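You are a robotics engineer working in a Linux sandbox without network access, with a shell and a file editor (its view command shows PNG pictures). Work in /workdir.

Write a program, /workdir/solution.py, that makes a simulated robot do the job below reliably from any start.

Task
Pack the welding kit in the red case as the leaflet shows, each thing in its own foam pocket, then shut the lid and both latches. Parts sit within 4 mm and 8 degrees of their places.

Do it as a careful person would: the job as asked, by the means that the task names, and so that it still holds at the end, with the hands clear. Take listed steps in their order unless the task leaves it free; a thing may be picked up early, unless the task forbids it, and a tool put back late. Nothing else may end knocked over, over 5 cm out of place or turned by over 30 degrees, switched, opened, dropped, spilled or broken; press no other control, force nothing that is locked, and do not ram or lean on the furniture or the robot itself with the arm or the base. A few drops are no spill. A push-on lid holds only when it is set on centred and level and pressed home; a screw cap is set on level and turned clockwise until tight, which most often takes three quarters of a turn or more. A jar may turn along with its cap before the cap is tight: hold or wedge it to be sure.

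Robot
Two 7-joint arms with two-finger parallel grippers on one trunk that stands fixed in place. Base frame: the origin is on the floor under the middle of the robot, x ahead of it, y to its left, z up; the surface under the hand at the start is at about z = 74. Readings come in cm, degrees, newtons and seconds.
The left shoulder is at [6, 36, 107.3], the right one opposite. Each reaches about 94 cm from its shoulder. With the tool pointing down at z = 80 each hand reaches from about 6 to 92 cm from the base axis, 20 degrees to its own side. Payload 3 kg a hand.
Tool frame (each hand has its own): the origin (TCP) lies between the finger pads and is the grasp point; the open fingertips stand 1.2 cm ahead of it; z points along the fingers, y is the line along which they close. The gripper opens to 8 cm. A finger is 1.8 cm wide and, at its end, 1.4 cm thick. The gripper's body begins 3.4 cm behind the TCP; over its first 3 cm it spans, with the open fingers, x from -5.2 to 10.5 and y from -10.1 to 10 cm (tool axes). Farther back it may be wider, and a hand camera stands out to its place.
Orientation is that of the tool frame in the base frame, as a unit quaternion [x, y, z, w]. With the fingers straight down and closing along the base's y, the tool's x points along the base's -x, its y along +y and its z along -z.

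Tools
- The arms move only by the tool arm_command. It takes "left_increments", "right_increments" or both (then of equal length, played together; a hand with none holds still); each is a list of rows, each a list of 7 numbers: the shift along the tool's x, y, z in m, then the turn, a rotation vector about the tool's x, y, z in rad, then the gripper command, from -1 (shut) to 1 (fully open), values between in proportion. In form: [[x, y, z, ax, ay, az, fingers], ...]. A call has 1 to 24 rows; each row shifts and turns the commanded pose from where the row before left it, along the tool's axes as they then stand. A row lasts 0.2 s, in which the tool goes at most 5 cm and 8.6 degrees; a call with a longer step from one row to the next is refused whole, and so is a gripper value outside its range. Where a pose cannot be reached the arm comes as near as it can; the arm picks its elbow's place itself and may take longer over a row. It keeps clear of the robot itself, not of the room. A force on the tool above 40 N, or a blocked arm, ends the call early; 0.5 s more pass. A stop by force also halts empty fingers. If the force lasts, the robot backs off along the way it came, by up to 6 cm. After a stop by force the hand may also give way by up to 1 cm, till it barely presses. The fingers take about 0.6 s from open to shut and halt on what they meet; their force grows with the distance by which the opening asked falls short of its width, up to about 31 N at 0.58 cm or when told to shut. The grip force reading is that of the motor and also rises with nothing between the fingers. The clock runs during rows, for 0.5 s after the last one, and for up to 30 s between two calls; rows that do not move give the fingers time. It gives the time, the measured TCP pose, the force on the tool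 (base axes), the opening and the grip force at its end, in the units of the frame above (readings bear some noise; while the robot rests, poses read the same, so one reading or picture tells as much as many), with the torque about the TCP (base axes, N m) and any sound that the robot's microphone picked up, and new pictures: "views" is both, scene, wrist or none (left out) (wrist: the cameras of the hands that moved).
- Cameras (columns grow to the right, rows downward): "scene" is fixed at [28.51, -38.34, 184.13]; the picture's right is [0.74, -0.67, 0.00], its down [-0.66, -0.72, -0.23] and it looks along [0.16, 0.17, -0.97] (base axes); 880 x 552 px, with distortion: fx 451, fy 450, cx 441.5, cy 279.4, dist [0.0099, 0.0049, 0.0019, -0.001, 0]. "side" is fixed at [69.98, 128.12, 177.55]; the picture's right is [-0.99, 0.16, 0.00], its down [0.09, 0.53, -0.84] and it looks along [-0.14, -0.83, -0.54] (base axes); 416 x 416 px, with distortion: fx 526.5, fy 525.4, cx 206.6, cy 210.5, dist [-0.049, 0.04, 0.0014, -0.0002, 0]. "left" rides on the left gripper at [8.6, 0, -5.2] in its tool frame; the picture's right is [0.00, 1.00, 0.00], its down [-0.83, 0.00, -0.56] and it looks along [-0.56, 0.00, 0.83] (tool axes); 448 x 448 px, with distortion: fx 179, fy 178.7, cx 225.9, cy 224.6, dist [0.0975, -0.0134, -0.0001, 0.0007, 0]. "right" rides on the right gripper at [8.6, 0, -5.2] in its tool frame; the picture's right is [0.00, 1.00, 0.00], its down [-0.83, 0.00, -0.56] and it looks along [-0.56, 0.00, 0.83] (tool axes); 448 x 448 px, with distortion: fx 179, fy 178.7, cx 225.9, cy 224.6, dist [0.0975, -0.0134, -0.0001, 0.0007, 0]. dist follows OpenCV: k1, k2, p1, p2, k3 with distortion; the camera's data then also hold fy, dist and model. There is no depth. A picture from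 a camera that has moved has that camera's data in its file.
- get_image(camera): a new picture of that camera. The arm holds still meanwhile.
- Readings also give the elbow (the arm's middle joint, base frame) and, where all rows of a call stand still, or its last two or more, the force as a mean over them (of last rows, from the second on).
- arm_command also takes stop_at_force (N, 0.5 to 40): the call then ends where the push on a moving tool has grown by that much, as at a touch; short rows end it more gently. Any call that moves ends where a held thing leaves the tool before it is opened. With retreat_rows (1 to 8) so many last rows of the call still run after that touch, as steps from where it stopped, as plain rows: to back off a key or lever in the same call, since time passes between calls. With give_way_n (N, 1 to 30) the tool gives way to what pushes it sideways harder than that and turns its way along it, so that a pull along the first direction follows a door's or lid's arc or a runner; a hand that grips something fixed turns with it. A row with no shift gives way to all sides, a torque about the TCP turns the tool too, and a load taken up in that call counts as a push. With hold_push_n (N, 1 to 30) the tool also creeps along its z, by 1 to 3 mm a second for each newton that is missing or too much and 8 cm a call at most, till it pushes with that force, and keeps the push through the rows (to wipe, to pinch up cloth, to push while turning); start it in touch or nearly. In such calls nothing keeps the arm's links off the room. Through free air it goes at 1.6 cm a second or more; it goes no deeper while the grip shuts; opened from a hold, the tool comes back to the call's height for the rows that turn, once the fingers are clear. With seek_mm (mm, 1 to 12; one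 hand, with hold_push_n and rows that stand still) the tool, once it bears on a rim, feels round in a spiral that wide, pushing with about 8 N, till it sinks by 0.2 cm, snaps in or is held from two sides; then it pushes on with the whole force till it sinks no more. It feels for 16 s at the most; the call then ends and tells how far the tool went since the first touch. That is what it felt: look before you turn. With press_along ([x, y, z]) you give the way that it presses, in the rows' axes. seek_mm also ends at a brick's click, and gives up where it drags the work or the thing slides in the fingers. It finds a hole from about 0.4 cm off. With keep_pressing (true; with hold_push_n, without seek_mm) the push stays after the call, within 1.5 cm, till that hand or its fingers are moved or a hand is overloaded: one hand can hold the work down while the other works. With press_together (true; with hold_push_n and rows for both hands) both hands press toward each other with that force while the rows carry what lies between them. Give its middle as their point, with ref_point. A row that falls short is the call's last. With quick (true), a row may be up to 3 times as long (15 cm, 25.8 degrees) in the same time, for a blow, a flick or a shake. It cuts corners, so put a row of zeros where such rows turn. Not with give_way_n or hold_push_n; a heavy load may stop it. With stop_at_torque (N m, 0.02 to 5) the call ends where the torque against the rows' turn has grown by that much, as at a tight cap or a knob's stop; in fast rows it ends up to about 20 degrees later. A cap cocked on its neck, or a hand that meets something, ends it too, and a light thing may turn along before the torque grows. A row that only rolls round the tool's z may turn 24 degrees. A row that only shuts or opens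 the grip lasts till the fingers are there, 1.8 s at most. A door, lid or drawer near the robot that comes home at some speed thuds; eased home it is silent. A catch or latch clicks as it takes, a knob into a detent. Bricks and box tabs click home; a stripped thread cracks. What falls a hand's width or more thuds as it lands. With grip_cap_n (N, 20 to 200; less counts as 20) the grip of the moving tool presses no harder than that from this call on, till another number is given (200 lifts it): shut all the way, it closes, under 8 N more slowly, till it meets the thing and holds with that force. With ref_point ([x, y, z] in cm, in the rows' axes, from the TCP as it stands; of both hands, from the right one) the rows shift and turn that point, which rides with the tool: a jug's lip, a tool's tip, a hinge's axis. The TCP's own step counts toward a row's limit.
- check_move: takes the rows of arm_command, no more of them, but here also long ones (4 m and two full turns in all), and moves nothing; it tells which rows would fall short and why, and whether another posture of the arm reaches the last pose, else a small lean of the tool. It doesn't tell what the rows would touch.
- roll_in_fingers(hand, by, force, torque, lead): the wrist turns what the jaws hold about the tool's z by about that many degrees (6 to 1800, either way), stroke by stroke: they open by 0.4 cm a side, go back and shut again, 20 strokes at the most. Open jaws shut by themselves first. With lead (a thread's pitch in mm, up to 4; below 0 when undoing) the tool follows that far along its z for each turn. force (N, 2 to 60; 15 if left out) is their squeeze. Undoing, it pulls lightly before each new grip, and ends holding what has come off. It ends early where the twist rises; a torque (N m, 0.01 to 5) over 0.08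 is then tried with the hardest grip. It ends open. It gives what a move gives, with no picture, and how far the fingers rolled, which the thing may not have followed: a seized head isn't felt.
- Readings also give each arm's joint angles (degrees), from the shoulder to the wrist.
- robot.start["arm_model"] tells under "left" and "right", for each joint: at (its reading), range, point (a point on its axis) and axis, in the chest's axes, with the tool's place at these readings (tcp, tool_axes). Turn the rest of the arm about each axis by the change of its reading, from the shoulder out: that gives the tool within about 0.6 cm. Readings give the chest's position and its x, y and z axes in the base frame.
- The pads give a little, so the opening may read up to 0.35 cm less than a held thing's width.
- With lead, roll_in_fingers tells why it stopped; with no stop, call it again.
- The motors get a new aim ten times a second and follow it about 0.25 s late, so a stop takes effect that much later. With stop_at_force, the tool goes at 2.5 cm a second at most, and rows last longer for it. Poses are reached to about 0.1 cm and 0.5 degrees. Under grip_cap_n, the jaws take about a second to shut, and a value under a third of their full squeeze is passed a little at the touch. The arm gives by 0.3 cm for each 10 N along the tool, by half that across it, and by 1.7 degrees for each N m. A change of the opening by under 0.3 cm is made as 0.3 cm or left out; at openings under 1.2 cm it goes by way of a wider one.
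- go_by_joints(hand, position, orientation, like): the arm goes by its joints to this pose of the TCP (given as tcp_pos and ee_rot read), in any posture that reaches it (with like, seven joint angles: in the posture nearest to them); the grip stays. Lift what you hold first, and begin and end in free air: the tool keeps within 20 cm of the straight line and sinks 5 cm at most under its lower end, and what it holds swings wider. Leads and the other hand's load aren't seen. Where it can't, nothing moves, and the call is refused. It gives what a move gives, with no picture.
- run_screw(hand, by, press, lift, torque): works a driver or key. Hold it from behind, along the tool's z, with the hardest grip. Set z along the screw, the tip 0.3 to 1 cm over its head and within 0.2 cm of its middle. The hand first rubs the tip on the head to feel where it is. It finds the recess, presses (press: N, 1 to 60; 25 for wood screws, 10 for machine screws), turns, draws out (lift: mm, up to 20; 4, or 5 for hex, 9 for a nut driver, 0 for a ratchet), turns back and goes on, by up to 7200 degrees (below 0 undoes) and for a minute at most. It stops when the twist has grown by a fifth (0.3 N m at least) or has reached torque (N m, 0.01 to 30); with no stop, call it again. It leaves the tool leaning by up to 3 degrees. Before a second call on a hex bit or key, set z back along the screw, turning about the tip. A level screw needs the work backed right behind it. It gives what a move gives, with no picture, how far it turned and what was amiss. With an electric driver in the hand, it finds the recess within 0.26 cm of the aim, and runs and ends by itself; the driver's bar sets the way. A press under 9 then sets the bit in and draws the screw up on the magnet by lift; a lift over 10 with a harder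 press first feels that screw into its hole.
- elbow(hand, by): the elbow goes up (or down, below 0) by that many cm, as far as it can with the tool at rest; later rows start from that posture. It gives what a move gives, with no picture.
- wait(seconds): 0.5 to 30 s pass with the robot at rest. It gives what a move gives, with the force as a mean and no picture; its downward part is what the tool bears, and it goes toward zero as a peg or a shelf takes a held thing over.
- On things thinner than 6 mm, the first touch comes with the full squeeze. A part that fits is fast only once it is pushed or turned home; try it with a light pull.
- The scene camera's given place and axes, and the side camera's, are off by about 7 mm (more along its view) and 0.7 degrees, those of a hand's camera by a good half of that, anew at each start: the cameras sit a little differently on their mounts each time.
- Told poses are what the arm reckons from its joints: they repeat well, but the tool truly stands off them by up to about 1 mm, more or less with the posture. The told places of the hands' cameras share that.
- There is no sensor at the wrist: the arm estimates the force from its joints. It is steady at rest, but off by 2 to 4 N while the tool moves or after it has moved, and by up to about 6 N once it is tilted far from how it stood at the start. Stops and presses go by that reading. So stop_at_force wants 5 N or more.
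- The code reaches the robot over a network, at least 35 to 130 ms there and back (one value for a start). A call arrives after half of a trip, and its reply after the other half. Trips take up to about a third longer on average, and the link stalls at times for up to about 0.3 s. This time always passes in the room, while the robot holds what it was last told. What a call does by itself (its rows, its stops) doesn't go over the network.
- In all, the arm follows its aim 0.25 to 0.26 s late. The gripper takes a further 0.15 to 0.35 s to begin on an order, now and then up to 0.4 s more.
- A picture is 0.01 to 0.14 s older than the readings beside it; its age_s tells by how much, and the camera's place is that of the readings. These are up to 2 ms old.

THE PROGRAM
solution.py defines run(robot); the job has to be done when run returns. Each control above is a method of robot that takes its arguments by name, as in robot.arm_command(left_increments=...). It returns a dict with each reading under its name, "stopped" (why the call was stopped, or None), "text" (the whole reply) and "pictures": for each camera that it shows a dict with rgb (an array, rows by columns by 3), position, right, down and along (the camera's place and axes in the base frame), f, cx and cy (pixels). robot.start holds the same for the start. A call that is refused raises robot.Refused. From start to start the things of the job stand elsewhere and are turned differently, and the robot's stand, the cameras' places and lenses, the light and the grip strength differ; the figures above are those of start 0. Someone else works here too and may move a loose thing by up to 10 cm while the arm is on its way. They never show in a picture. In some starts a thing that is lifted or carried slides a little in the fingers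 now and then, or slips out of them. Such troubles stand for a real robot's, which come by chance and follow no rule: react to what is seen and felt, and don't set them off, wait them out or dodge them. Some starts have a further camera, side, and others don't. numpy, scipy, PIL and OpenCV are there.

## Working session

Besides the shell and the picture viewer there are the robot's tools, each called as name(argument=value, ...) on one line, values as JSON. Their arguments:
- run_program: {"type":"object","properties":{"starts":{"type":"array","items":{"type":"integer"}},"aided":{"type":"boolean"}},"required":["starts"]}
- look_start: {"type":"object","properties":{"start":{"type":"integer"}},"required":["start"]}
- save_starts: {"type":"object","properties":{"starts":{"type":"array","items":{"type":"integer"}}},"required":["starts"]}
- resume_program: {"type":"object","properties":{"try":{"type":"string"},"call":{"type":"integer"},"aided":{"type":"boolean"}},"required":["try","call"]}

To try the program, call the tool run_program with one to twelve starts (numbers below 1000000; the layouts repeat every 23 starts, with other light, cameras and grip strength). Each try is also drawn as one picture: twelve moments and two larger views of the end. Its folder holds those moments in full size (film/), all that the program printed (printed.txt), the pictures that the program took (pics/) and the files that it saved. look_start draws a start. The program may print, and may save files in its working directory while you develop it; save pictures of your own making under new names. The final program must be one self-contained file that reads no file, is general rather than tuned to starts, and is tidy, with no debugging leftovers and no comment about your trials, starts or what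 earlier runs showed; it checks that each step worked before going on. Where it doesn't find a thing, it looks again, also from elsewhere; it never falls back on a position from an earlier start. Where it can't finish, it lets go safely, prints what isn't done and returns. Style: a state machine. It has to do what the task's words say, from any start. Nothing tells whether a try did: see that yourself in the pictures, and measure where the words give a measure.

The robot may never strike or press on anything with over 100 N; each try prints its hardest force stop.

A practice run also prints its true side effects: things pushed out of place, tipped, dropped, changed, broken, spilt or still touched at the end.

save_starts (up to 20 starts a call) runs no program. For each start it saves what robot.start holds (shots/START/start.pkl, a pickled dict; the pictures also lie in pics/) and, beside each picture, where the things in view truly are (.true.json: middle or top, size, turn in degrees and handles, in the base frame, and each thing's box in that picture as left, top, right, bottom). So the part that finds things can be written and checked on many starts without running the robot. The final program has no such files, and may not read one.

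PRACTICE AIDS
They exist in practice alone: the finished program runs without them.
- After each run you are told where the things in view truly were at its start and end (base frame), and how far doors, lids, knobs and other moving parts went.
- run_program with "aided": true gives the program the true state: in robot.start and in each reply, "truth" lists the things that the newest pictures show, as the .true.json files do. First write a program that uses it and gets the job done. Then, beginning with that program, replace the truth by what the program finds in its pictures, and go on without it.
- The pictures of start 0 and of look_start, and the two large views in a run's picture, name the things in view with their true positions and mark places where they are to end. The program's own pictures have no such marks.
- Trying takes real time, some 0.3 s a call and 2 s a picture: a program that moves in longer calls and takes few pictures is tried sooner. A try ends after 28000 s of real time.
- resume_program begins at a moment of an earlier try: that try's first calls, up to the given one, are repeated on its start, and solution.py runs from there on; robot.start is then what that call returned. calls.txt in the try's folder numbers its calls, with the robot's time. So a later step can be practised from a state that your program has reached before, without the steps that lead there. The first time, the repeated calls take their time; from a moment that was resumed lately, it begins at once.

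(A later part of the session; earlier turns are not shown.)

```bash
cd /workdir && cat src/c_vision.py src/d_arm.py
```

```text
# ---------------------------------------------------------------------------- pictures

def camera_frame(picture):
    axes = np.array([picture["right"], picture["down"], picture["along"]], float).T
    return frame(picture["position"], Rotation.from_matrix(axes).as_rotvec(degrees=True))


def step_of(change, contrast):
    """How much of a change of colour is of the expected kind."""
    return (change * contrast[..., :3]).sum(-1) + np.abs(change.mean(-1)) * contrast[..., 3]


class View:
    """A hand camera's picture, balanced so that the grey of the bench is about 1."""

    def __init__(self, picture, arm):
        self.arm, self.tool = arm, arm.pose
        self.cover = moved(arm.pose, PALM + fingers(arm.width))
        self.focal = np.array([picture["f"], picture.get("fy", picture["f"])], float)
        self.centre = np.array([picture["cx"], picture["cy"]], float)
        self.lens = picture.get("dist", [0] * 5)
        image = np.asarray(picture["rgb"], np.float32)
        pixels = image[:image.shape[0] * 3 // 5:4, ::4].reshape(-1, 3)
        plain = pixels[(np.ptp(pixels, axis=1) < 0.3 * pixels.max(1)) & (pixels.max(1) > 50)]
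        self.image = cv2.GaussianBlur(image / np.median(plain if len(plain) > 50 else pixels + 1, 0), (0, 0), 0.6)

    @property
    def pose(self):
        return self.tool @ self.arm.camera @ self.arm.mount

    @property
    def eye(self):
        return self.pose[:3, 3]

    def project(self, points, pose=None):
        pose = self.pose if pose is None else pose
        local = (points - pose[:3, 3]) @ pose[:3, :3]
        x, y = np.moveaxis(np.clip(local[..., :2] / np.maximum(local[..., 2:], 1e-3), -1.6, 1.6), -1, 0)
        k1, k2, p1, p2, k3 = self.lens
        r = x * x + y * y
        gain = 1 + r * (k1 + r * (k2 + r * k3))
        bent = [x * gain + 2 * p1 * x * y + p2 * (r + 2 * x * x), y * gain + 2 * p2 * x * y + p1 * (r + 2 * y * y)]
        return np.stack(bent, -1) * self.focal + self.centre

    def sample(self, pixels):
        pixels = pixels.astype(np.float32)
        return cv2.remap(self.image, pixels[..., 0], pixels[..., 1], cv2.INTER_CUBIC, None, cv2.BORDER_REPLICATE)

    def sees(self, points, solids=(), grow=0.15):
        pixels = self.project(points)
        inside = ((pixels > 5) & (pixels < np.array(self.image.shape[1::-1]) - 6)).all(-1)
        inside &= (points - self.eye) @ self.pose[:3, 2] > 2
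        inside[inside] = ~(hidden(self.cover, self.eye, points[inside], 0.3)
                           | hidden(solids, self.eye, points[inside], grow))
        return inside

    def light(self, points, solids):
        """How light it is where these points show; not a number if they are hidden."""
        points = points[self.sees(points, solids)]
        return np.median(self.sample(self.project(points[None]))) if len(points) else np.nan

    def across(self, points, along, out):
        """The way out across each edge in the picture."""
        pixels = self.project(points)
        across = unit(self.project(points + 0.01 * along) - pixels)[:, ::-1] * (1, -1)
        return across * np.sign(((self.project(points + 0.01 * out) - pixels) * across).sum(1, keepdims=True) + 1e-12)

    def edges(self, points, along, out, contrast, reach):
        """Looks across each model edge, up to reach pixels, for the strongest step of its contrast.

        Gives where that lies, the way across the edge and how clear the step is, from 0 to 1.
        """
        pixels, across = self.project(points), self.across(points, along, out)
        tangent = across[:, ::-1] * (1, -1)
        offsets = np.arange(-round(reach * 4) - 4, round(reach * 4) + 5) / 4
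        lines = pixels[:, None] + offsets[:, None] * across[:, None]
        colours = sum(self.sample(lines + side * tangent[:, None]) for side in (-1, 0, 1)) / 3
        steps = step_of(colours[:, 6:] - colours[:, :-6], contrast[:, None])
        best, rows = steps[:, 1:-1].argmax(1) + 1, np.arange(len(points))
        before, peak, after = (steps[rows, best + k] for k in (-1, 0, 1))
        clear = np.clip(peak / (colours.mean((1, 2)) + 0.15) / 0.04 - 0.4, 0, 1) * (peak >= np.maximum(before, after))
        offset = offsets[best + 3] + (clear > 0) * (after - before) / (8 * np.abs(2 * peak - before - after) + 1e-9)
        return pixels + offset[:, None] * across, across, clear


def adjust(misses, weights, start, doubt, scale):
    """The values near zero, within their doubt, that make the misses (pixels) small; outliers count little."""
    values = start.copy()
    for _ in range(3):
        miss = misses(values)
        slopes = np.stack([(misses(values + step) - miss) / 1e-3 for step in np.eye(len(values)) * 1e-3], 1)
        weighted = slopes.T * weights / (1 + (miss / scale) ** 2) ** 2
        values -= np.linalg.solve(weighted @ slopes + np.diag(doubt ** -2), weighted @ miss + values / doubt ** 2)
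    return values


@dataclass
class Fit:
    """A fitted frame, the share of the edges in view that agree with it, and how many were in view."""
    pose: np.ndarray
    agreement: float = 0.0
    count: int = 0


def fit(views, model, pose, doubt, reaches, solids=(), axes=np.eye(4), arm=None):
    """Fits a thing's frame to the edges of its model, and the mount of an arm's camera if one is given.

    The doubt tells how far the thing may be shifted along the axes, and turned about them.
    """
    pivot = axes.copy()
    pivot[:3, 3] = pose[:3, 3]
    rest = inverse(pivot) @ pose
    doubt = np.r_[doubt, [0.3] * 3 + [0.5] * 3 if arm else []]
    values = np.r_[np.zeros(6), np.r_[arm.mount[:3, 3], turn_of(arm.mount)] if arm else []]

    def placed(v):
        return pivot @ frame(v[:3], v[3:6]) @ rest

    def misses(v):
        now, mount = placed(v), frame(v[6:9], v[9:]) if arm else None
        return np.concatenate([
            ((view.project(carry(now, points), view.tool @ arm.camera @ mount if arm else None) - found) * across).sum(1)
            for view, points, found, across, _ in matches])

    for reach in reaches:
        pose, matches = placed(values), []
        for view in views:
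            edges = model(carry(inverse(pose), view.eye))
            points, along, out, contrast = (column[view.sees(carry(pose, edges[0]), solids)] for column in edges)
            if len(points):
                matches.append((view, points, *view.edges(
                    carry(pose, points), along @ pose[:3, :3].T, out @ pose[:3, :3].T, contrast, reach)))
        if not matches:
            return Fit(pose)
        clear = np.concatenate([match[-1] for match in matches])
        values = adjust(misses, 2 * clear, values, doubt, max(0.6, reach / 2))
        if arm:
            arm.mount = frame(values[6:9], values[9:])
    play = 0.025 if len({view.arm for view in views}) == 1 else 0.06
    slack = np.concatenate([0.3 + play * view.focal[0] / np.linalg.norm(carry(pose, points) - view.eye, axis=1)
                            for view, points, *_ in matches])
    return Fit(placed(values), np.mean(clear * np.clip(2 - np.abs(misses(values)) / slack, 0, 1)), len(clear))


def slide(views, model, pose, reach, solids=()):
    """The frame shifted on the level, by up to reach, to where its model's edges show best; and how well."""
    shifts = plane_points(np.eye(4), *[np.linspace(-reach, reach, 15)] * 2, 0).reshape(-1, 1, 3)
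    scores = [np.zeros((len(shifts), 10))]
    for view in views:
        edges = carry_edges(pose, model(carry(inverse(pose), view.eye)))
        points, along, out, contrast = (column[view.sees(edges[0], solids)][::2] for column in edges)
        if len(points):
            pixels, across = view.project(points + shifts), view.across(points, along, out)
            inner, outer = view.sample(pixels - 1.3 * across), view.sample(pixels + 1.3 * across)
            scores.append(np.clip(step_of(outer - inner, contrast) / ((outer + inner).mean(-1) + 0.3) / 0.08, -0.5, 1))
    scores = np.hstack(scores).mean(1)
    return shift(*shifts[scores.argmax(), 0]) @ pose, scores.max()


def plane_points(pose, xs, ys, z):
    return carry(pose, np.stack([*np.meshgrid(xs, ys), np.full((len(ys), len(xs)), z)], -1))


def redness(colours):
    red, green, blue = np.moveaxis(colours, -1, 0)
    return np.clip(((red - np.maximum(green, blue)) / (red + 0.1) - 0.25) * 5, 0, 1) * (green < 1.4 * blue + 0.05)


def spot_case(view):
    """The case's frame, roughly, from its red rim."""
    cell = 0.3
    xs, ys = np.arange(0, 100, cell), np.arange(-80, 50, cell)
    points = plane_points(np.eye(4), xs, ys, BENCH_HEIGHT + FOAM_HEIGHT + RIM)
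    red = (redness(view.sample(view.project(points))) * view.sees(points)).astype(np.float32)
    span = np.arange(-90, 91) * cell
    best = (-np.inf, None)
    for yaw in np.arange(-45, 46, 1.5):
        local = np.abs(plane_points(spin(z=-yaw), span, span, 0))
        inset = np.minimum(11.5 - local[..., 0], 19 - local[..., 1])
        rim, within = np.abs(inset) < 0.3, (inset > 1.2) & (inset < 3)
        match = cv2.filter2D(red, -1, (rim / rim.sum() - within / within.sum()).astype(np.float32),
                             borderType=cv2.BORDER_CONSTANT)
        row, column = np.unravel_index(match.argmax(), match.shape)
        if match.max() > best[0]:
            best = match.max(), frame((xs[column], ys[row], BENCH_HEIGHT + FOAM_HEIGHT), (0, 0, yaw))
    return best[1]


class TopView:
    """The views merged into one picture from above, sharp at a height over the bench."""

    CELL = 0.2

    def __init__(self, views, bench, height, solids):
        xs, ys = np.arange(-21.2, 46, self.CELL), np.arange(-45, 58, self.CELL)
        points = plane_points(bench, xs, ys, height - FOAM_HEIGHT)
        total, weights = np.zeros(points.shape), np.full(points.shape[:2], 1e-12)
        for view in views:
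            far = np.linalg.norm(view.eye - points, axis=-1)
            steep = (view.eye[2] - points[..., 2]) / far
            seen = (steep > 0.45) & (far < 42)
            seen[seen] = view.sees(points[seen], solids)
            weight = seen * steep ** 10 / far ** 2
            total += weight[..., None] * view.sample(view.project(points))
            weights += weight
        self.points, self.seen, self.yaw = points, weights > 1e-9, heading(bench)
        closest = ndimage.distance_transform_edt(~self.seen, return_distances=False, return_indices=True)
        shades = np.log(np.maximum(total / weights[..., None], 0) + 0.1)[tuple(closest)].astype(np.float32)
        self.light = shades.mean(-1)
        self.tint = (shades - self.light[..., None]) @ np.exp(np.radians([0, 120, 240]) * 1j)

    def showing(self, colour):
        """How strongly each cell shows a colour."""
        if colour in HUES:
            hue, spread_of_hue = HUES[colour]
            off = np.angle(self.tint * np.exp(-1j * np.radians(hue)), deg=True)
            return np.minimum(np.abs(self.tint), 0.7) * np.exp(-(off / spread_of_hue) ** 2)
        return self.light * (-1 if colour in ("dark", "hole") else 1) - 0.5 * np.abs(self.tint)

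    def match(self, kind, rest):
        """How well the kind's colours match at each cell, with its frame at rest over that cell."""
        cells = int((kind.radius + 3) / self.CELL)
        points = plane_points(np.eye(4), *[np.arange(-cells, cells + 1) * self.CELL] * 2, 0)
        tops = np.array([solid.moved(rest).met(np.array([0, 0, 1e3]), points) for solid in kind.solids])
        colours = np.where(np.isfinite(tops.min(0)), np.array([s.colour for s in kind.solids])[tops.argmin(0)], "")
        scores = []
        for colour in kind.colours:
            inside = (colours == colour) | (colours == "hole") & (colour == "dark")
            if inside.any():
                around = ndimage.binary_dilation(inside, iterations=2 if kind.radius < 1.5 else 4) & ~inside
                scores.append(cv2.filter2D(self.showing(colour).astype(np.float32), -1,
                                           (inside / inside.sum() - around / around.sum()).astype(np.float32)))
        return np.prod(np.maximum(scores, 0), axis=0) ** (1 / len(scores))

    def guesses(self, kind, rest, free, count):
        """Frames in which a part of that kind may rest, at up to count places among the free cells."""
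        yaws = np.arange(0, kind.repeat or (1 if rest[2, 2] > 0.9 else 360), 10)
        scores = np.array([self.match(kind, spin(z=yaw) @ rest) for yaw in yaws])
        best = scores.max(0) * (self.seen & free)
        rows, columns = np.nonzero((best == ndimage.maximum_filter(best, 13)) & (best > 0.02))
        for k in np.argsort(-best[rows, columns])[:count]:
            by_yaw = scores[:, rows[k], columns[k]]
            peaks = (by_yaw >= np.maximum(np.roll(by_yaw, 1), np.roll(by_yaw, -1))) & (by_yaw > 0.85 * by_yaw.max())
            for yaw in yaws[peaks][np.argsort(-by_yaw[peaks])[:4]]:
                yield frame((*self.points[rows[k], columns[k], :2], BENCH_HEIGHT), (0, 0, self.yaw + yaw)) @ rest


# ---------------------------------------------------------------------------- the arms

class Setback(Exception):
    """A step did not work out as planned."""


class NoWay(Setback):
    """No move could be planned."""


@dataclass
class Load:
    """A part in the fingers: its frame in the tool's, its width, and how well the camera saw it there."""
    kind: Kind
    pose: np.ndarray
    width: float
    agreement: float = 0.0


class Arm:
    """One arm: its readings, its kinematics with the elbow up, and its moves."""

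    BODY = Skin(cloud(PALM + CAMERA_BODY + WRIST, 1.1), 3.5)
    FINGER = Skin(cloud(FINGER, 0.4), 1.2)
    ELBOW_PLAY = np.array([0.5, 0.5, 1, 1, 1, 1.5, 1.5, 1.5, 1.5, 1.5, 1])
    CENTRING = np.array([0, 0, 1.0, 0, 0.15, 0, 0])
    JOINT_MARGINS = np.array([[10, -10], [8, -8], [20, -20], [30, -3], [20, -20], [8, -8], [10, -10]])

    def __init__(self, robot, side):
        self.robot, self.side = robot, side
        model = robot.start["arm_model"][side]
        chest = frame(robot.start["chest position"])
        chest[:3, :3] = np.transpose(robot.start["chest axes"])
        self.rest_angles = np.array(model["at"], float)
        self.limits = np.array(model["range"], float) + self.JOINT_MARGINS
        self.pivots = carry(chest, model["point"])
        self.axes = unit(np.array(model["axis"]) @ chest[:3, :3].T)
        self.shoulder, self.sense = self.pivots[0], np.sign(self.axes[0, 2])
        self.column = disc(11, -35, 8).moved(frame(self.shoulder))
        self.parking = tool(self.shoulder + (32, 0, 20))
        self.sounds = ""
        self.read(robot.start)
        self.camera = inverse(self.pose) @ camera_frame(robot.start["pictures"][side])
        self.mount = np.eye(4)
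        self.load = None
        self.rest_pose = self.aim = self.pose
        self.opening = min(self.width, FULL_OPENING)

    def read(self, reply):
        self.reply = reply
        self.pose = frame(reply[self.side + "_tcp_pos"],
                          Rotation.from_quat(reply[self.side + "_ee_rot"]).as_rotvec(degrees=True))
        self.width = reply[self.side + "_width"]
        self.force = np.array(reply[self.side + "_contact_force"], float)
        self.angles = np.array(reply[self.side + "_joint angles"], float)
        self.sounds += "".join(line for line in reply["text"].splitlines() if "heard" in line)

    @property
    def holds_load(self):
        return self.width > self.load.width - min(0.8, 0.6 * self.load.width)

    # Kinematics

    def chain(self, angles):
        """The joints' points and axes and the tool's pose, for each row of joint angles."""
        motion = np.tile(np.eye(4), (len(angles), 1, 1))
        pivots, axes = [], []
        for pivot, axis, change in zip(self.pivots, self.axes, np.radians(angles - self.rest_angles).T):
            pivots.append(motion[:, :3, :3] @ pivot + motion[:, :3, 3])
            axes.append(motion[:, :3, :3] @ axis)
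            step = np.tile(np.eye(4), (len(angles), 1, 1))
            step[:, :3, :3] = Rotation.from_rotvec(change[:, None] * axis).as_matrix()
            step[:, :3, 3] = pivot - step[:, :3, :3] @ pivot
            motion = motion @ step
        return np.stack(pivots, 1), np.stack(axes, 1), motion @ self.rest_pose

    def slopes(self, angles):
        """The tool's pose, and how each joint shifts it (in units of 30 cm) and turns it."""
        pivots, axes, poses = self.chain(angles)
        return poses, np.concatenate([np.cross(axes, poses[:, None, :3, 3] - pivots) / 30, axes], 2)

    def postures(self, poses):
        """The joint angles for each pose, and whether they are well in range."""
        poses = np.array(poses)
        wrists = poses[:, :3, 3] - 21 * poses[:, :3, 2] - self.shoulder
        bearing = np.degrees(np.arctan2(wrists[:, 1], wrists[:, 0]))
        yaw = np.degrees(np.arctan2(-poses[:, 0, 1] - poses[:, 1, 0], poses[:, 1, 1] - poses[:, 0, 0]))
        middle = self.limits[6].mean()
        angles = np.tile([0.0, 0, 0, 125, 0, 55, 0], (len(poses), 1))
        angles[:, 0] = self.sense * bearing
        angles[:, 6] = self.sense * (bearing - yaw)
        for pull in np.geomspace(0.3, 3e-4, 14):
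            reached, slopes = self.slopes(angles)
            twist = Rotation.from_matrix(poses[:, :3, :3] @ reached[:, :3, :3].transpose(0, 2, 1)).as_rotvec()
            miss = np.c_[(poses - reached)[:, :3, 3] / 30, twist]
            change = np.linalg.solve(slopes @ slopes.transpose(0, 2, 1) + pull * np.diag(self.CENTRING + 0.02),
                                     slopes @ miss[..., None] - pull * (self.CENTRING * np.radians(angles))[..., None])
            angles += np.degrees(np.clip(change[..., 0], -0.5, 0.5))
        angles[:, 6] = middle + (angles[:, 6] - middle + 180) % 360 - 180
        return angles, self.in_range(angles) & (np.abs(miss).max(1) < 0.002)

    def in_range(self, angles, excess=0.0):
        return ((angles >= self.limits[:, 0] - excess) & (angles <= self.limits[:, 1] + excess)).all(1)

    def links(self, angles):
        """Balls that cover the links: their middles for each row of joint angles, and their radii."""
        pivots, axes, _ = self.chain(angles)
        wrist, inward, back = pivots[:, 5], axes[:, 5] * self.sense, unit(pivots[:, 3] - pivots[:, 5])
        back = axes[:, 4] * np.sign((axes[:, 4] * back).sum(1, keepdims=True))
        balls = [(wrist + along * back + aside * inward, radius) for along, aside, radius in (
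            (0, 1, 5.5), (0, 7.5, 5.8), (7, 7.5, 5.5), (14, 5, 6.5), (21, 1.5, 7), (29, 0, 7), (36, 0, 7.5))]
        balls += [(pivots[:, 3] + aside * axes[:, 3], 7.5) for aside in (-5, 5)]
        balls += [(pivots[:, 2], 7.5), ((pivots[:, 2] + pivots[:, 0]) / 2, 7)]
        return np.stack([middle for middle, _ in balls], 1), np.array([radius for _, radius in balls])

    def hand_room(self, poses, solids, opening, load=None, enough=1.5):
        """How much room the hand has to spare at each pose; below zero if it touches."""
        aside = np.zeros_like(poses)
        aside[:, :3, 3] = poses[:, :3, 1] * np.reshape(opening, (-1, 1)) / 2
        skins = [(poses, self.BODY, 0.3), (poses + aside, self.FINGER, 0), ((poses - aside) @ spin(z=180), self.FINGER, 0)]
        spare = np.full(len(poses), float(enough))
        for at, skin, pad in skins + ([(poses @ load.pose, load.kind.skin, 0)] if load else []):
            free = spare > -0.5
            spare[free] = np.minimum(spare[free], skin.clearance(solids + [self.column], at[free], enough + pad) - pad)
        return spare

    def link_room(self, angles, solids):
        middles, radii = self.links(angles)
        return (distance(solids, middles) - radii - self.ELBOW_PLAY).min(1)

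    def room_in(self, angles, solids, opening, load=None, enough=1.5):
        """How much room the whole arm has to spare in each posture."""
        return np.minimum(self.link_room(angles, solids),
                          self.hand_room(self.chain(angles)[2], solids, opening, load, enough))

    def room(self, poses, solids, opening, load=None, enough=1.5):
        """How much room the whole arm has to spare at each pose; below zero where it cannot reach."""
        poses = np.reshape(poses, (-1, 4, 4))
        spare = self.hand_room(poses, solids, opening, load, enough)
        free = spare > -0.3
        if free.any():
            angles, reachable = self.postures(poses[free])
            spare[free] = np.where(reachable, np.minimum(spare[free], self.link_room(angles, solids)), -1)
        return spare

    def solids(self, pose=None):
        """The arm as an obstacle, where it is or with its tool at a pose."""
        middles, radii = self.links(self.angles[None] if pose is None else self.postures([pose])[0])
        hand = PALM + CAMERA_BODY + WRIST + fingers(self.width)
        hand += moved(self.load.pose, self.load.kind.solids) if self.load else []
        return (moved(self.pose if pose is None else pose, hand) + [self.column]
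                + [disc(r + 1, -r, r).moved(frame(middle)) for middle, r in zip(middles[0], radii)])

    # Moves

    def command(self, rows, **options):
        self.read(self.robot.arm_command(**{self.side + "_increments": rows}, **options))
        return self.reply["stopped"]

    def row(self, step=np.eye(4)):
        return [*map(float, step[:3, 3] / 100), *map(float, np.radians(turn_of(step))),
                float(np.clip(2 * self.opening / FULL_OPENING - 1, -1, 1))]

    def travel(self, *goals, step=2.0, turn=4.0, **options):
        """Goes straight through the poses, in rows of at most step and turn. Tells whether it was stopped."""
        poses = [self.aim]
        for goal in goals:
            start, change = poses[-1], inverse(poses[-1]) @ goal
            count = max(1, int(np.ceil(max(np.divide(apart(start, goal), (step, turn))) - 1e-6)))
            poses += [start @ frame(change[:3, 3] * share, turn_of(change) * share)
                      for share in np.arange(1, count + 1) / count]
        rows = [self.row(inverse(a) @ b) for a, b in zip(poses, poses[1:])]
        for first in range(0, len(rows), 24):
            if self.command(rows[first:first + 24], **options):
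                self.aim = self.pose
                return True
        self.aim = poses[-1]
        return False

    def move(self, *goals, **options):
        """Goes straight through the poses, where nothing should be in the way."""
        self.travel(*goals, **options)
        self.check_arrival()

    def swing(self, pose, angles):
        """Goes by the joints to a pose in a posture."""
        self.read(self.robot.go_by_joints(hand=self.side, position=pose[:3, 3].tolist(), like=angles.tolist(),
                                          orientation=Rotation.from_matrix(pose[:3, :3]).as_quat().tolist()))
        self.aim = pose
        self.check_arrival()

    def check_arrival(self):
        far, angle = apart(self.pose, self.aim)
        if self.load and not self.holds_load:
            raise Setback(f"the {self.load.kind.name} has slipped out of the fingers")
        if self.reply["stopped"] or far > 1.0 or angle > 4:
            self.aim = self.pose
            raise Setback(f"the {self.side} arm did not get through ({self.reply['stopped'] or 'out of reach'})")

    def grip(self, opening, squeeze=200):
        self.opening = float(np.clip(opening, 0, FULL_OPENING))
        self.command([self.row()] * 4, grip_cap_n=squeeze)

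    def release(self, gap):
        self.grip(self.load.width + gap + 0.2)
        self.load = None

    def lay_down(self):
        """Lowers the load onto whatever is under it and lets go."""
        self.travel(shift(z=BENCH_HEIGHT - self.aim[2, 3]) @ self.aim, step=0.3, stop_at_force=6)
        self.release(0.8)
        self.move(shift(z=5) @ self.aim, step=1)

    def look(self):
        self.command([self.row()], views="wrist")
        return View(self.reply["pictures"][self.side], self)
```

```bash
cd /workdir && cat src/e_scene.py; sed -n 1,250p src/f_plan.py
```

```text
# ---------------------------------------------------------------------------- what is known

@dataclass(eq=False)
class Part:
    """A thing that lies loose, the views in which it was last seen from near by, and whether it was put there."""
    kind: Kind
    pose: np.ndarray
    views: tuple = ()
    staged: bool = False

    @property
    def solids(self):
        return moved(self.pose, self.kind.solids)


class Scene:
    """The case with its lid, the furniture round it, and the things that are loose or packed."""

    def __init__(self, case):
        self.case = self.bench = case
        self.lid = LID_OPEN
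        self.folds = dict.fromkeys(LATCHES, 0.0)
        self.loose = []
        self.packed = {}
        self.mistakes = []

    def fixtures(self, lid=None, flaps=LATCHES):
        lid = moved(lid_frame(self.lid if lid is None else lid),
                    LID + [FLAP.moved(flap_frame(latch, self.folds[latch])) for latch in flaps])
        return moved(self.bench, [BENCH] + FURNITURE) + moved(self.case, [FOAM] + TRAY + lid)

    def things(self, without=None):
        """The loose and the packed things, leaving out one part or pocket."""
        packed = [moved(self.case @ pose, pocket.kind.solids) for pocket, pose in self.packed.items() if pocket is not without]
        return sum([part.solids for part in self.loose if part is not without] + packed, [])

    def behind_lid(self, part):
        x, y, _ = carry(inverse(self.case), part.pose[:3, 3])
        return bool(x > 12 and abs(y) < 16)

    def on_bench(self, pose):
        x, y, _ = carry(inverse(self.bench), pose[:3, 3])
        return -19 < x < 45 and y > -43

    def empty_pockets(self):
        return [pocket for pocket in POCKETS if pocket not in self.packed]

    def missing(self, kind):
        """How many parts of a kind are neither packed nor found."""
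        wanted = sum(pocket.kind is kind for pocket in self.empty_pockets()) if kind.pockets else 1
        return wanted - sum(part.kind is kind for part in self.loose)

    def forget(self, part):
        self.loose.remove(part)
        self.mistakes.append(part)

    def confirm(self, part, kind, pose, views):
        """Takes over what a near look has shown. Another part that was taken for this one is forgotten."""
        part.kind, part.pose, part.views = kind, pose, views
        if self.missing(kind) < 0:
            others = [other for other in self.loose if other.kind is kind and other is not part]
            self.loose.remove(others[0] if others else part)

    def fit_case(self, views, reaches, arm=None, solids=()):
        """Fits the case's frame to the mouths of the empty pockets, and with it the mount of an arm's camera."""
        mouths = joined([pocket.edges for pocket in self.empty_pockets()])
        doubt = (1, 1, 0.003, 0.02, 0.02, 2) if arm else (1, 1, 0.08, 0.08, 0.08, 2)
        return fit(views, lambda eye: mouths, level(self.case, FOAM_TOP), doubt, reaches,
                   moved(self.case, TRAY) + list(solids) + self.things(), arm=arm)

    def fit_full_case(self, views, reaches, solids=()):
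        """Fits the case's frame to the parts that are packed."""
        def edges(eye):
            return joined([carry_edges(pose, pocket.kind.edges(carry(inverse(pose), eye)))
                           for pocket, pose in self.packed.items()])

        return fit(views, edges, level(self.case, FOAM_TOP), (1, 1, 0.003, 0.02, 0.02, 2), reaches,
                   moved(self.case, TRAY + [SUNK_FOAM]) + list(solids))

    def shows_lid_shut(self, view):
        points = plane_points(self.case, np.arange(-9, 10), np.arange(-16, 17), 4.8)
        return redness(view.sample(view.project(points)))[view.sees(points)].mean() > 0.5

    def fit_packed(self, views, pocket):
        return fit(views, pocket.kind.edges, self.case @ self.packed[pocket], (0.05, 0.05, 0.3, 2, 2, 1), (5, 3, 2, 1.5),
                   self.things(pocket) + moved(self.case, TRAY + [SUNK_FOAM]))

    def identify(self, view, part):
        """The kind that fits a part best, of those that it may be taken for, and its fit."""
        pose, fits = part.pose, {}
        if part.kind is MARKER:
            other_way, cap = pose @ shift(y=-3.2) @ spin(z=180), np.linspace((0, 2.3, 1.2), (0, 4.5, 1.2), 6)
            solids = self.fixtures()[1:] + self.things(part)
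            if view.light(carry(other_way, cap), solids) < 0.8 * view.light(carry(pose, cap), solids):
                pose = other_way
        for kind in CUPS + NOSES if part.kind in CUPS + NOSES else [part.kind]:
            turns = (0, 90, 180, 270) if kind is TAPE else (0,)
            fits[kind] = max((self.fit_part([view], Part(kind, pose @ spin(z=turn)), (6, 4, 2.5, 1.5), part, 0.8)
                              for turn in turns), key=lambda found: found.agreement)
        return max(fits.items(), key=lambda item: item[1].agreement + 0.05 * (item[0] is part.kind))

    def fit_part(self, views, part, reaches, without=None, search=0.0):
        """Fits a part that stands on the bench, after a search that far round its supposed place."""
        kind, pose = part.kind, part.pose
        doubt = (0.5, 0.5, 0.05 if len(views) > 1 else 0.01, 0.05, 0.05, 8)
        views = [view for view in views if np.linalg.norm(view.eye - pose[:3, 3]) < 30 + kind.radius]
        solids = self.fixtures()[1:] + self.things(without or part)
        if search:
            pose, score = max((slide(views, kind.edges, spun, search, solids)
                               for spun in [turned(pose, (0, 0, yaw)) for yaw in ((0, -7, 7) if kind.repeat else (0,))]),
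                              key=lambda result: result[1])
            if score < 0.12:
                return Fit(pose)
        return fit(views, kind.edges, pose, doubt, (12, 9, *reaches) if kind is WELDER else reaches, solids)

    def detect(self, views):
        """Looks in the views for the things that are missing, the plainest first."""
        solids = moved(self.bench, FURNITURE) + moved(self.case, TRAY + moved(lid_frame(self.lid), LID))
        tops = {}
        for group in ([WELDER], [BLOCK], [TAPE], [FOOT], [KEY], [MARKER], [COUPLER], CUPS + NOSES, [BOLT]):
            wanted, finds = sum(self.missing(kind) for kind in group), []
            if not wanted or not views:
                continue
            focus = group[0].focus
            top = tops[focus] = tops.get(focus) or TopView(views, self.bench, focus, solids)
            low = top.points[top.seen] * (1, 1, 0) + (0, 0, BENCH_HEIGHT + 1.5)
            free = top.seen.copy()
            free[top.seen] = distance(moved(self.case, [FOAM]) + self.things(), low) > 0.8
            for kind in group:
                for pose in top.guesses(kind, np.eye(4), free, 3 + wanted * (3 if kind is BOLT else 1)):
                    found = self.fit_part(views, Part(kind, pose), (4, 3, 2, 1.5), search=1.8)
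                    finds.append((found.agreement * found.count / (found.count + 20), Part(kind, found.pose)))
            settled = []
            for score, part in sorted(finds, key=lambda find: -find[0]):
                mistaken = any(other.kind is part.kind and apart(part.pose, other.pose)[0] < 0.6 for other in self.mistakes)
                taken = any(apart(part.pose, other.pose)[0] < part.kind.radius for other in settled)
                room = part.kind.skin.clearance(self.fixtures()[1:], part.pose[None], 1)[0]
                if score > 0.4 and room > -0.25 and not mistaken and not taken:
                    settled.append(part)
                    if self.missing(part.kind) > 0:
                        self.loose.append(part)


# ---------------------------------------------------------------------------- planning

TILTS = (0, -8, 8, -15, 15, -22, 22, -28, 28, -34, 34, -40, 40, 46, 52, 58)


@dataclass(eq=False)
class Grasp:
    """The tool's frame in a part's, before the fingers close and after. A plain one is fit for packing."""
    before: np.ndarray
    after: np.ndarray
    width: float
    span: float
    cost: float = 0.0
    lift: float = 0.5
    rise: float = 4.5
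    flat: float = 0.0
    plain: bool = True

    def way(self, pose):
        """The poses by which the tool leaves a part at a pose: up, then back along itself or flatter."""
        at = pose @ self.before
        lifted = shift(z=self.lift) @ at
        return [at, lifted, shift(*(-self.flat * unit(at[:2, 2]))) @ lifted @ shift(z=self.rise / at[2, 2])]


def tilted_tool(tilt, sink):
    """A tilted tool with its tips at height 0, centred on their lowest stretch; and how long that is."""
    pad = np.array([(x, 0, z) for x in np.linspace(-0.9, 0.9, 19) for z in np.linspace(-1.2, FINGERTIP, 25)])
    tilted = tool((0, 0, 0)) @ spin(y=tilt)
    x, _, z = carry(tilted, pad).T
    sunk = x[z < z.min() + sink]
    return shift(-(sunk.min() + sunk.max()) / 2, 0, -z.min()) @ tilted, np.ptp(sunk)


@lru_cache(None)
def grasps(kind):
    """All the ways to take a part of this kind, the best first."""
    result = []
    for grip, tilt in itertools.product(kind.grips, TILTS):
        tilted, sunk = tilted_tool(tilt, min(1.3, kind.height - grip.at[2]))
        variants = ([(0, 0, 0)] + [(skew, 0, 0) for skew in grip.skews] + [(0, lean, 0) for lean in grip.leans]
                    + [(0, 0, offset) for offset in grip.offsets])
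        for skew, lean, offset in variants:
            span = (grip.width + sunk * abs(np.sin(np.radians(skew)))) / np.cos(np.radians(skew))
            rise = max(0.0, (span / 2 + 2) * abs(np.sin(np.radians(lean))) + 0.2 - grip.at[2])
            cost = 0.08 * (abs(tilt) + abs(skew)) + 0.3 * abs(lean) + 6 * abs(offset) + 0.4 * np.hypot(*grip.at[:2])
            for yaw in grip.yaws if span + 0.6 < FULL_OPENING else ():
                before, after = (frame(np.add(grip.at, (0, 0, rise)), (0, 0, yaw + off))
                                 @ frame((offset, 0, 0), (lean, 0, 0)) @ tilted for off in (skew, 0))
                if not skew or distance(kind.solids, carry(before, cloud(fingers(span + 0.6), 0.5))).min() > 0.05:
                    grasp = Grasp(before, after, grip.width, span, cost, 1.6 if skew else 0.5,
                                  plain=abs(tilt) <= 28 and not (skew or lean or offset))
                    result += [grasp] + [replace(grasp, cost=cost + 1, rise=2.3 - grasp.lift, flat=flat, plain=False)
                                         for flat in (0, 2.5) if tilt >= 15]
    return sorted(result, key=lambda grasp: grasp.cost)


@lru_cache(None)
def presses(kind):
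    """All the ways to press on a part of this kind with the shut fingers."""
    result = []
    for top, yaw, tilt in itertools.product(kind.tops, range(0, 360, 15), (0, 15, 28, 40, 46, 52)):
        pose = frame(np.subtract(top, (0, 0, 0.2)), (0, 0, yaw)) @ tilted_tool(tilt, 0.05)[0]
        result.append(Grasp(pose, pose, 0, 0, 0.08 * tilt + 0.4 * np.hypot(*top[:2]), 0.8, 0.2, tilt / 25, False))
    return result


def plain_grasps(kind):
    return [grasp for grasp in grasps(kind) if grasp.plain]


def held(load):
    """The grasp in which a load is."""
    return Grasp(inverse(load.pose), inverse(load.pose), load.width, load.width)


@dataclass(frozen=True)
class LidHold:
    """An arm holds the lid by a latch's lip, with a tilt that changes from low to open.

    The flap folds as the lid is raised and unfolds as it is lowered, so that it twists less in the fingers.
    """
    arm: Arm
    latch: float
    tilts: tuple
    low: float
    FOLD, UPRIGHT = 35, 12

    def pose(self, case, angle, fold=0.0):
        at = carry(lid_frame(angle) @ flap_frame(self.latch, fold), (-3.7, 0, -0.7))
        return case @ tool(at) @ spin(y=np.interp(angle, (self.low + 30, LID_OPEN), self.tilts))

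    def swing(self, start, end, fold, step=2.5):
        """The lid's angles and the flap's folds on the way from start to end."""
        angles = np.linspace(start, end, int(abs(end - start) / step) + 2)
        return list(zip(angles, np.clip(fold + angles - start, 0, self.FOLD)))

    def unfolding(self, case):
        """The poses through which the shut fingertips stand the open lid's flap upright."""
        hinge = (lid_frame(LID_OPEN) @ flap_frame(self.latch, 0))[:3, 3]
        arc = [carry(spin(y=angle), (-4.4, 0, 0)) - (0, 0, 1) for angle in np.linspace(10, 83, 8)]
        return [case @ tool(hinge + corner) @ spin(y=self.tilts[1]) @ shift(0.9, 0, -FINGERTIP)
                for corner in [(-5.2, 0, 7), (-5.2, 0, 0), *arc, (-3, 0, 7)]]

    @property
    def firm(self):
        return abs(self.arm.width - 3.0) < 0.4


@dataclass
class Pick:
    """A planned pick. With a pull, the shut fingers only press on the part and draw it that far."""
    arm: Arm
    part: Part
    grasp: Grasp
    opening: float
    hold: LidHold = None
    direct: bool = False
    pull: np.ndarray = None


class Router:
    """Finds the postures through which an arm can swing, as it is now, without touching."""

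    LEVERS = np.array([1.1, 1.1, 0.9, 0.8, 0.35, 0.35, 0.18])
    WANTED, LEAST = 0.9, 0.45

    def __init__(self, arm, solids, chance):
        self.arm, self.solids, self.chance = arm, solids, chance

    def room(self, angles, enough=1.2):
        arm = self.arm
        return arm.room_in(np.array(angles), self.solids, max(arm.opening, arm.width), arm.load, enough)

    def lengths(self, a, b):
        return np.linalg.norm((a - b) * self.LEVERS, axis=-1)

    def route(self, goal):
        """The stops on the way to the goal, as poses and postures."""
        (end,), (reachable,) = self.arm.postures([goal])
        path = reachable and self.connect(self.arm.angles, end)
        if reachable and not path:
            out, back = self.escape(self.arm.angles), self.escape(end)
            middle = self.connect(out[-1], back[-1])
            path = middle and self.shorten(out[:-1] + middle + back[-2::-1])
        if not path:
            raise NoWay(f"the {self.arm.side} arm has no clear way")
        stops = np.vstack([np.linspace(a, b, 2 + int(self.lengths(a, b) / 45))[1:] for a, b in zip(path, path[1:])])
        return list(zip([*self.arm.chain(stops)[2][:-1], goal], stops))

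    def clear(self, a, b, rooms, wanted):
        """Whether a leg keeps the wanted room, or near its ends about the rooms that they have."""
        gone = np.linspace(0, self.lengths(a, b), 3 + int(self.lengths(a, b) / 1.2))
        needed = [np.maximum(room - 0.15, np.minimum(0.1, room - 0.15 + 0.1 * way))
                  for room, way in zip(rooms, (gone, gone[::-1]))]
        return (self.room(np.linspace(a, b, len(gone))) >= np.minimum(wanted, np.min(needed, 0))).all()

    def connect(self, start, end):
        """The shortest clear path by way of poses above and behind its ends; legs are checked as they are needed."""
        ends = self.arm.chain(np.array([start, end]))[2]
        vias = [pose @ shift(z=-back) for pose in ends for back in (7, 15)]
        vias += [shift(*(-back * unit(pose[:2, 2])), up) @ pose for pose in ends for back, up in ((4, 0), (8, 2), (14, 7))]
        for pose, facing, up, back in itertools.product(ends, ends, (4, 10, 20), (0, 14)):
            vias.append(shift(*(pose[:3, 3] - facing[:3, 3] + (-back, 0, up))) @ facing)
        angles, reachable = self.arm.postures(vias)
        nodes = np.vstack([start, end, angles[reachable & (self.room(angles) > 0.5)]])
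        rooms, costs, checked = self.room(nodes), self.lengths(nodes[:, None], nodes) + 4, set()
        for _ in range(150):
            before, path = dijkstra(costs, indices=1, return_predecessors=True)[1], [0]
            if before[0] < 0:
                break
            while path[-1] != 1:
                path.append(before[path[-1]])
            for a, b in set(zip(path, path[1:])) - checked:
                if not self.clear(nodes[a], nodes[b], rooms[[a, b]], self.WANTED):
                    costs[a, b] = costs[b, a] = 0
                    break
                checked.add((a, b))
            else:
                return list(nodes[path])
        return None

    def random_steps(self, angles):
        """For each posture a short step of the joints that shifts and turns the tool about a few axes."""
        shape = (len(angles), 6)
        twists = self.chance.uniform(-1, 1, shape) * (self.chance.random(shape) < 0.55) * (3.5, 3.5, 3.5, 6, 6, 10)
        return (twists[:, None] @ np.linalg.pinv(self.arm.slopes(angles)[1], 0.02))[:, 0]

    def escape(self, start):
        """Short steps from a posture out into the open: through roomy ones, upward, and away from those tried."""
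        arm = self.arm
        nodes, parents, rooms, tried = start[None], [0], self.room([start]), np.zeros((0, 7))
        heights, crowding = arm.chain(nodes)[2][:, 2, 3], np.zeros(1)

        def nearness(a, b):
            return np.exp(-(self.lengths(a[:, None], b) / 3) ** 2).sum(1)

        for _ in range(300):
            order = np.argsort(0.12 * crowding - np.minimum(rooms, 1.4) - 0.2 * heights)
            if heights[order[0]] > max(heights[0] + 8, BENCH_HEIGHT + 24) and rooms[order[0]] > 1.3:
                break
            sources = np.resize(order[:3], 45)
            steps = self.random_steps(nodes[sources])
            ends, halfway = nodes[sources] + steps, nodes[sources] + steps / 2
            found = self.room(np.vstack([ends, halfway]), 1.4).reshape(2, -1).min(0)
            good = (found > np.minimum(self.LEAST, rooms[sources] - 0.01)) & arm.in_range(ends, 3)
            crowding += nearness(nodes, nodes[order[:3]])
            tried = np.vstack([tried, nodes[order[:3]]])
            if good.any():
                nodes, parents = np.vstack([nodes, ends[good]]), parents + list(sources[good])
                rooms, heights = np.r_[rooms, found[good]], np.r_[heights, arm.chain(ends[good])[2][:, 2, 3]]
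                crowding = np.r_[crowding, nearness(ends[good], tried)]
        path = [order[0]]
        while path[-1]:
            path.append(parents[path[-1]])
        return list(nodes[path[::-1]])

    def shorten(self, path):
        """Leaves out the stops that can be cut off with hardly less room."""
        rooms, kept = self.room(path), [0]
        while kept[-1] < len(path) - 1:
            a = kept[-1]
            kept.append(next((b for b in range(len(path) - 1, a + 1, -1) if self.clear(
                path[a], path[b], rooms[[a, b]], min(self.WANTED, rooms[a + 1:b].min() - 0.05))), a + 1))
        return [path[k] for k in kept]


class Planner:
    """Finds routes, viewpoints, grasps and resting places that the arms can take without touching."""

    PLACE_HOVER = 4.3
    RELEASE = 0.4

    def __init__(self, scene, arms):
        self.scene, self.arms = scene, arms
        self.chance = np.random.default_rng(0)
        self.whim = 0.0

    def other(self, arm):
        return self.arms[arm is self.arms[0]]

    def jitter(self, count):
        """Random costs, so that a step that has failed is planned differently."""
        return self.whim * self.chance.random(count)

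    def obstacles(self, arm, hold=None, without=None):
        """What is in an arm's way while the other one is parked or holds the lid."""
        other = self.other(arm)
```

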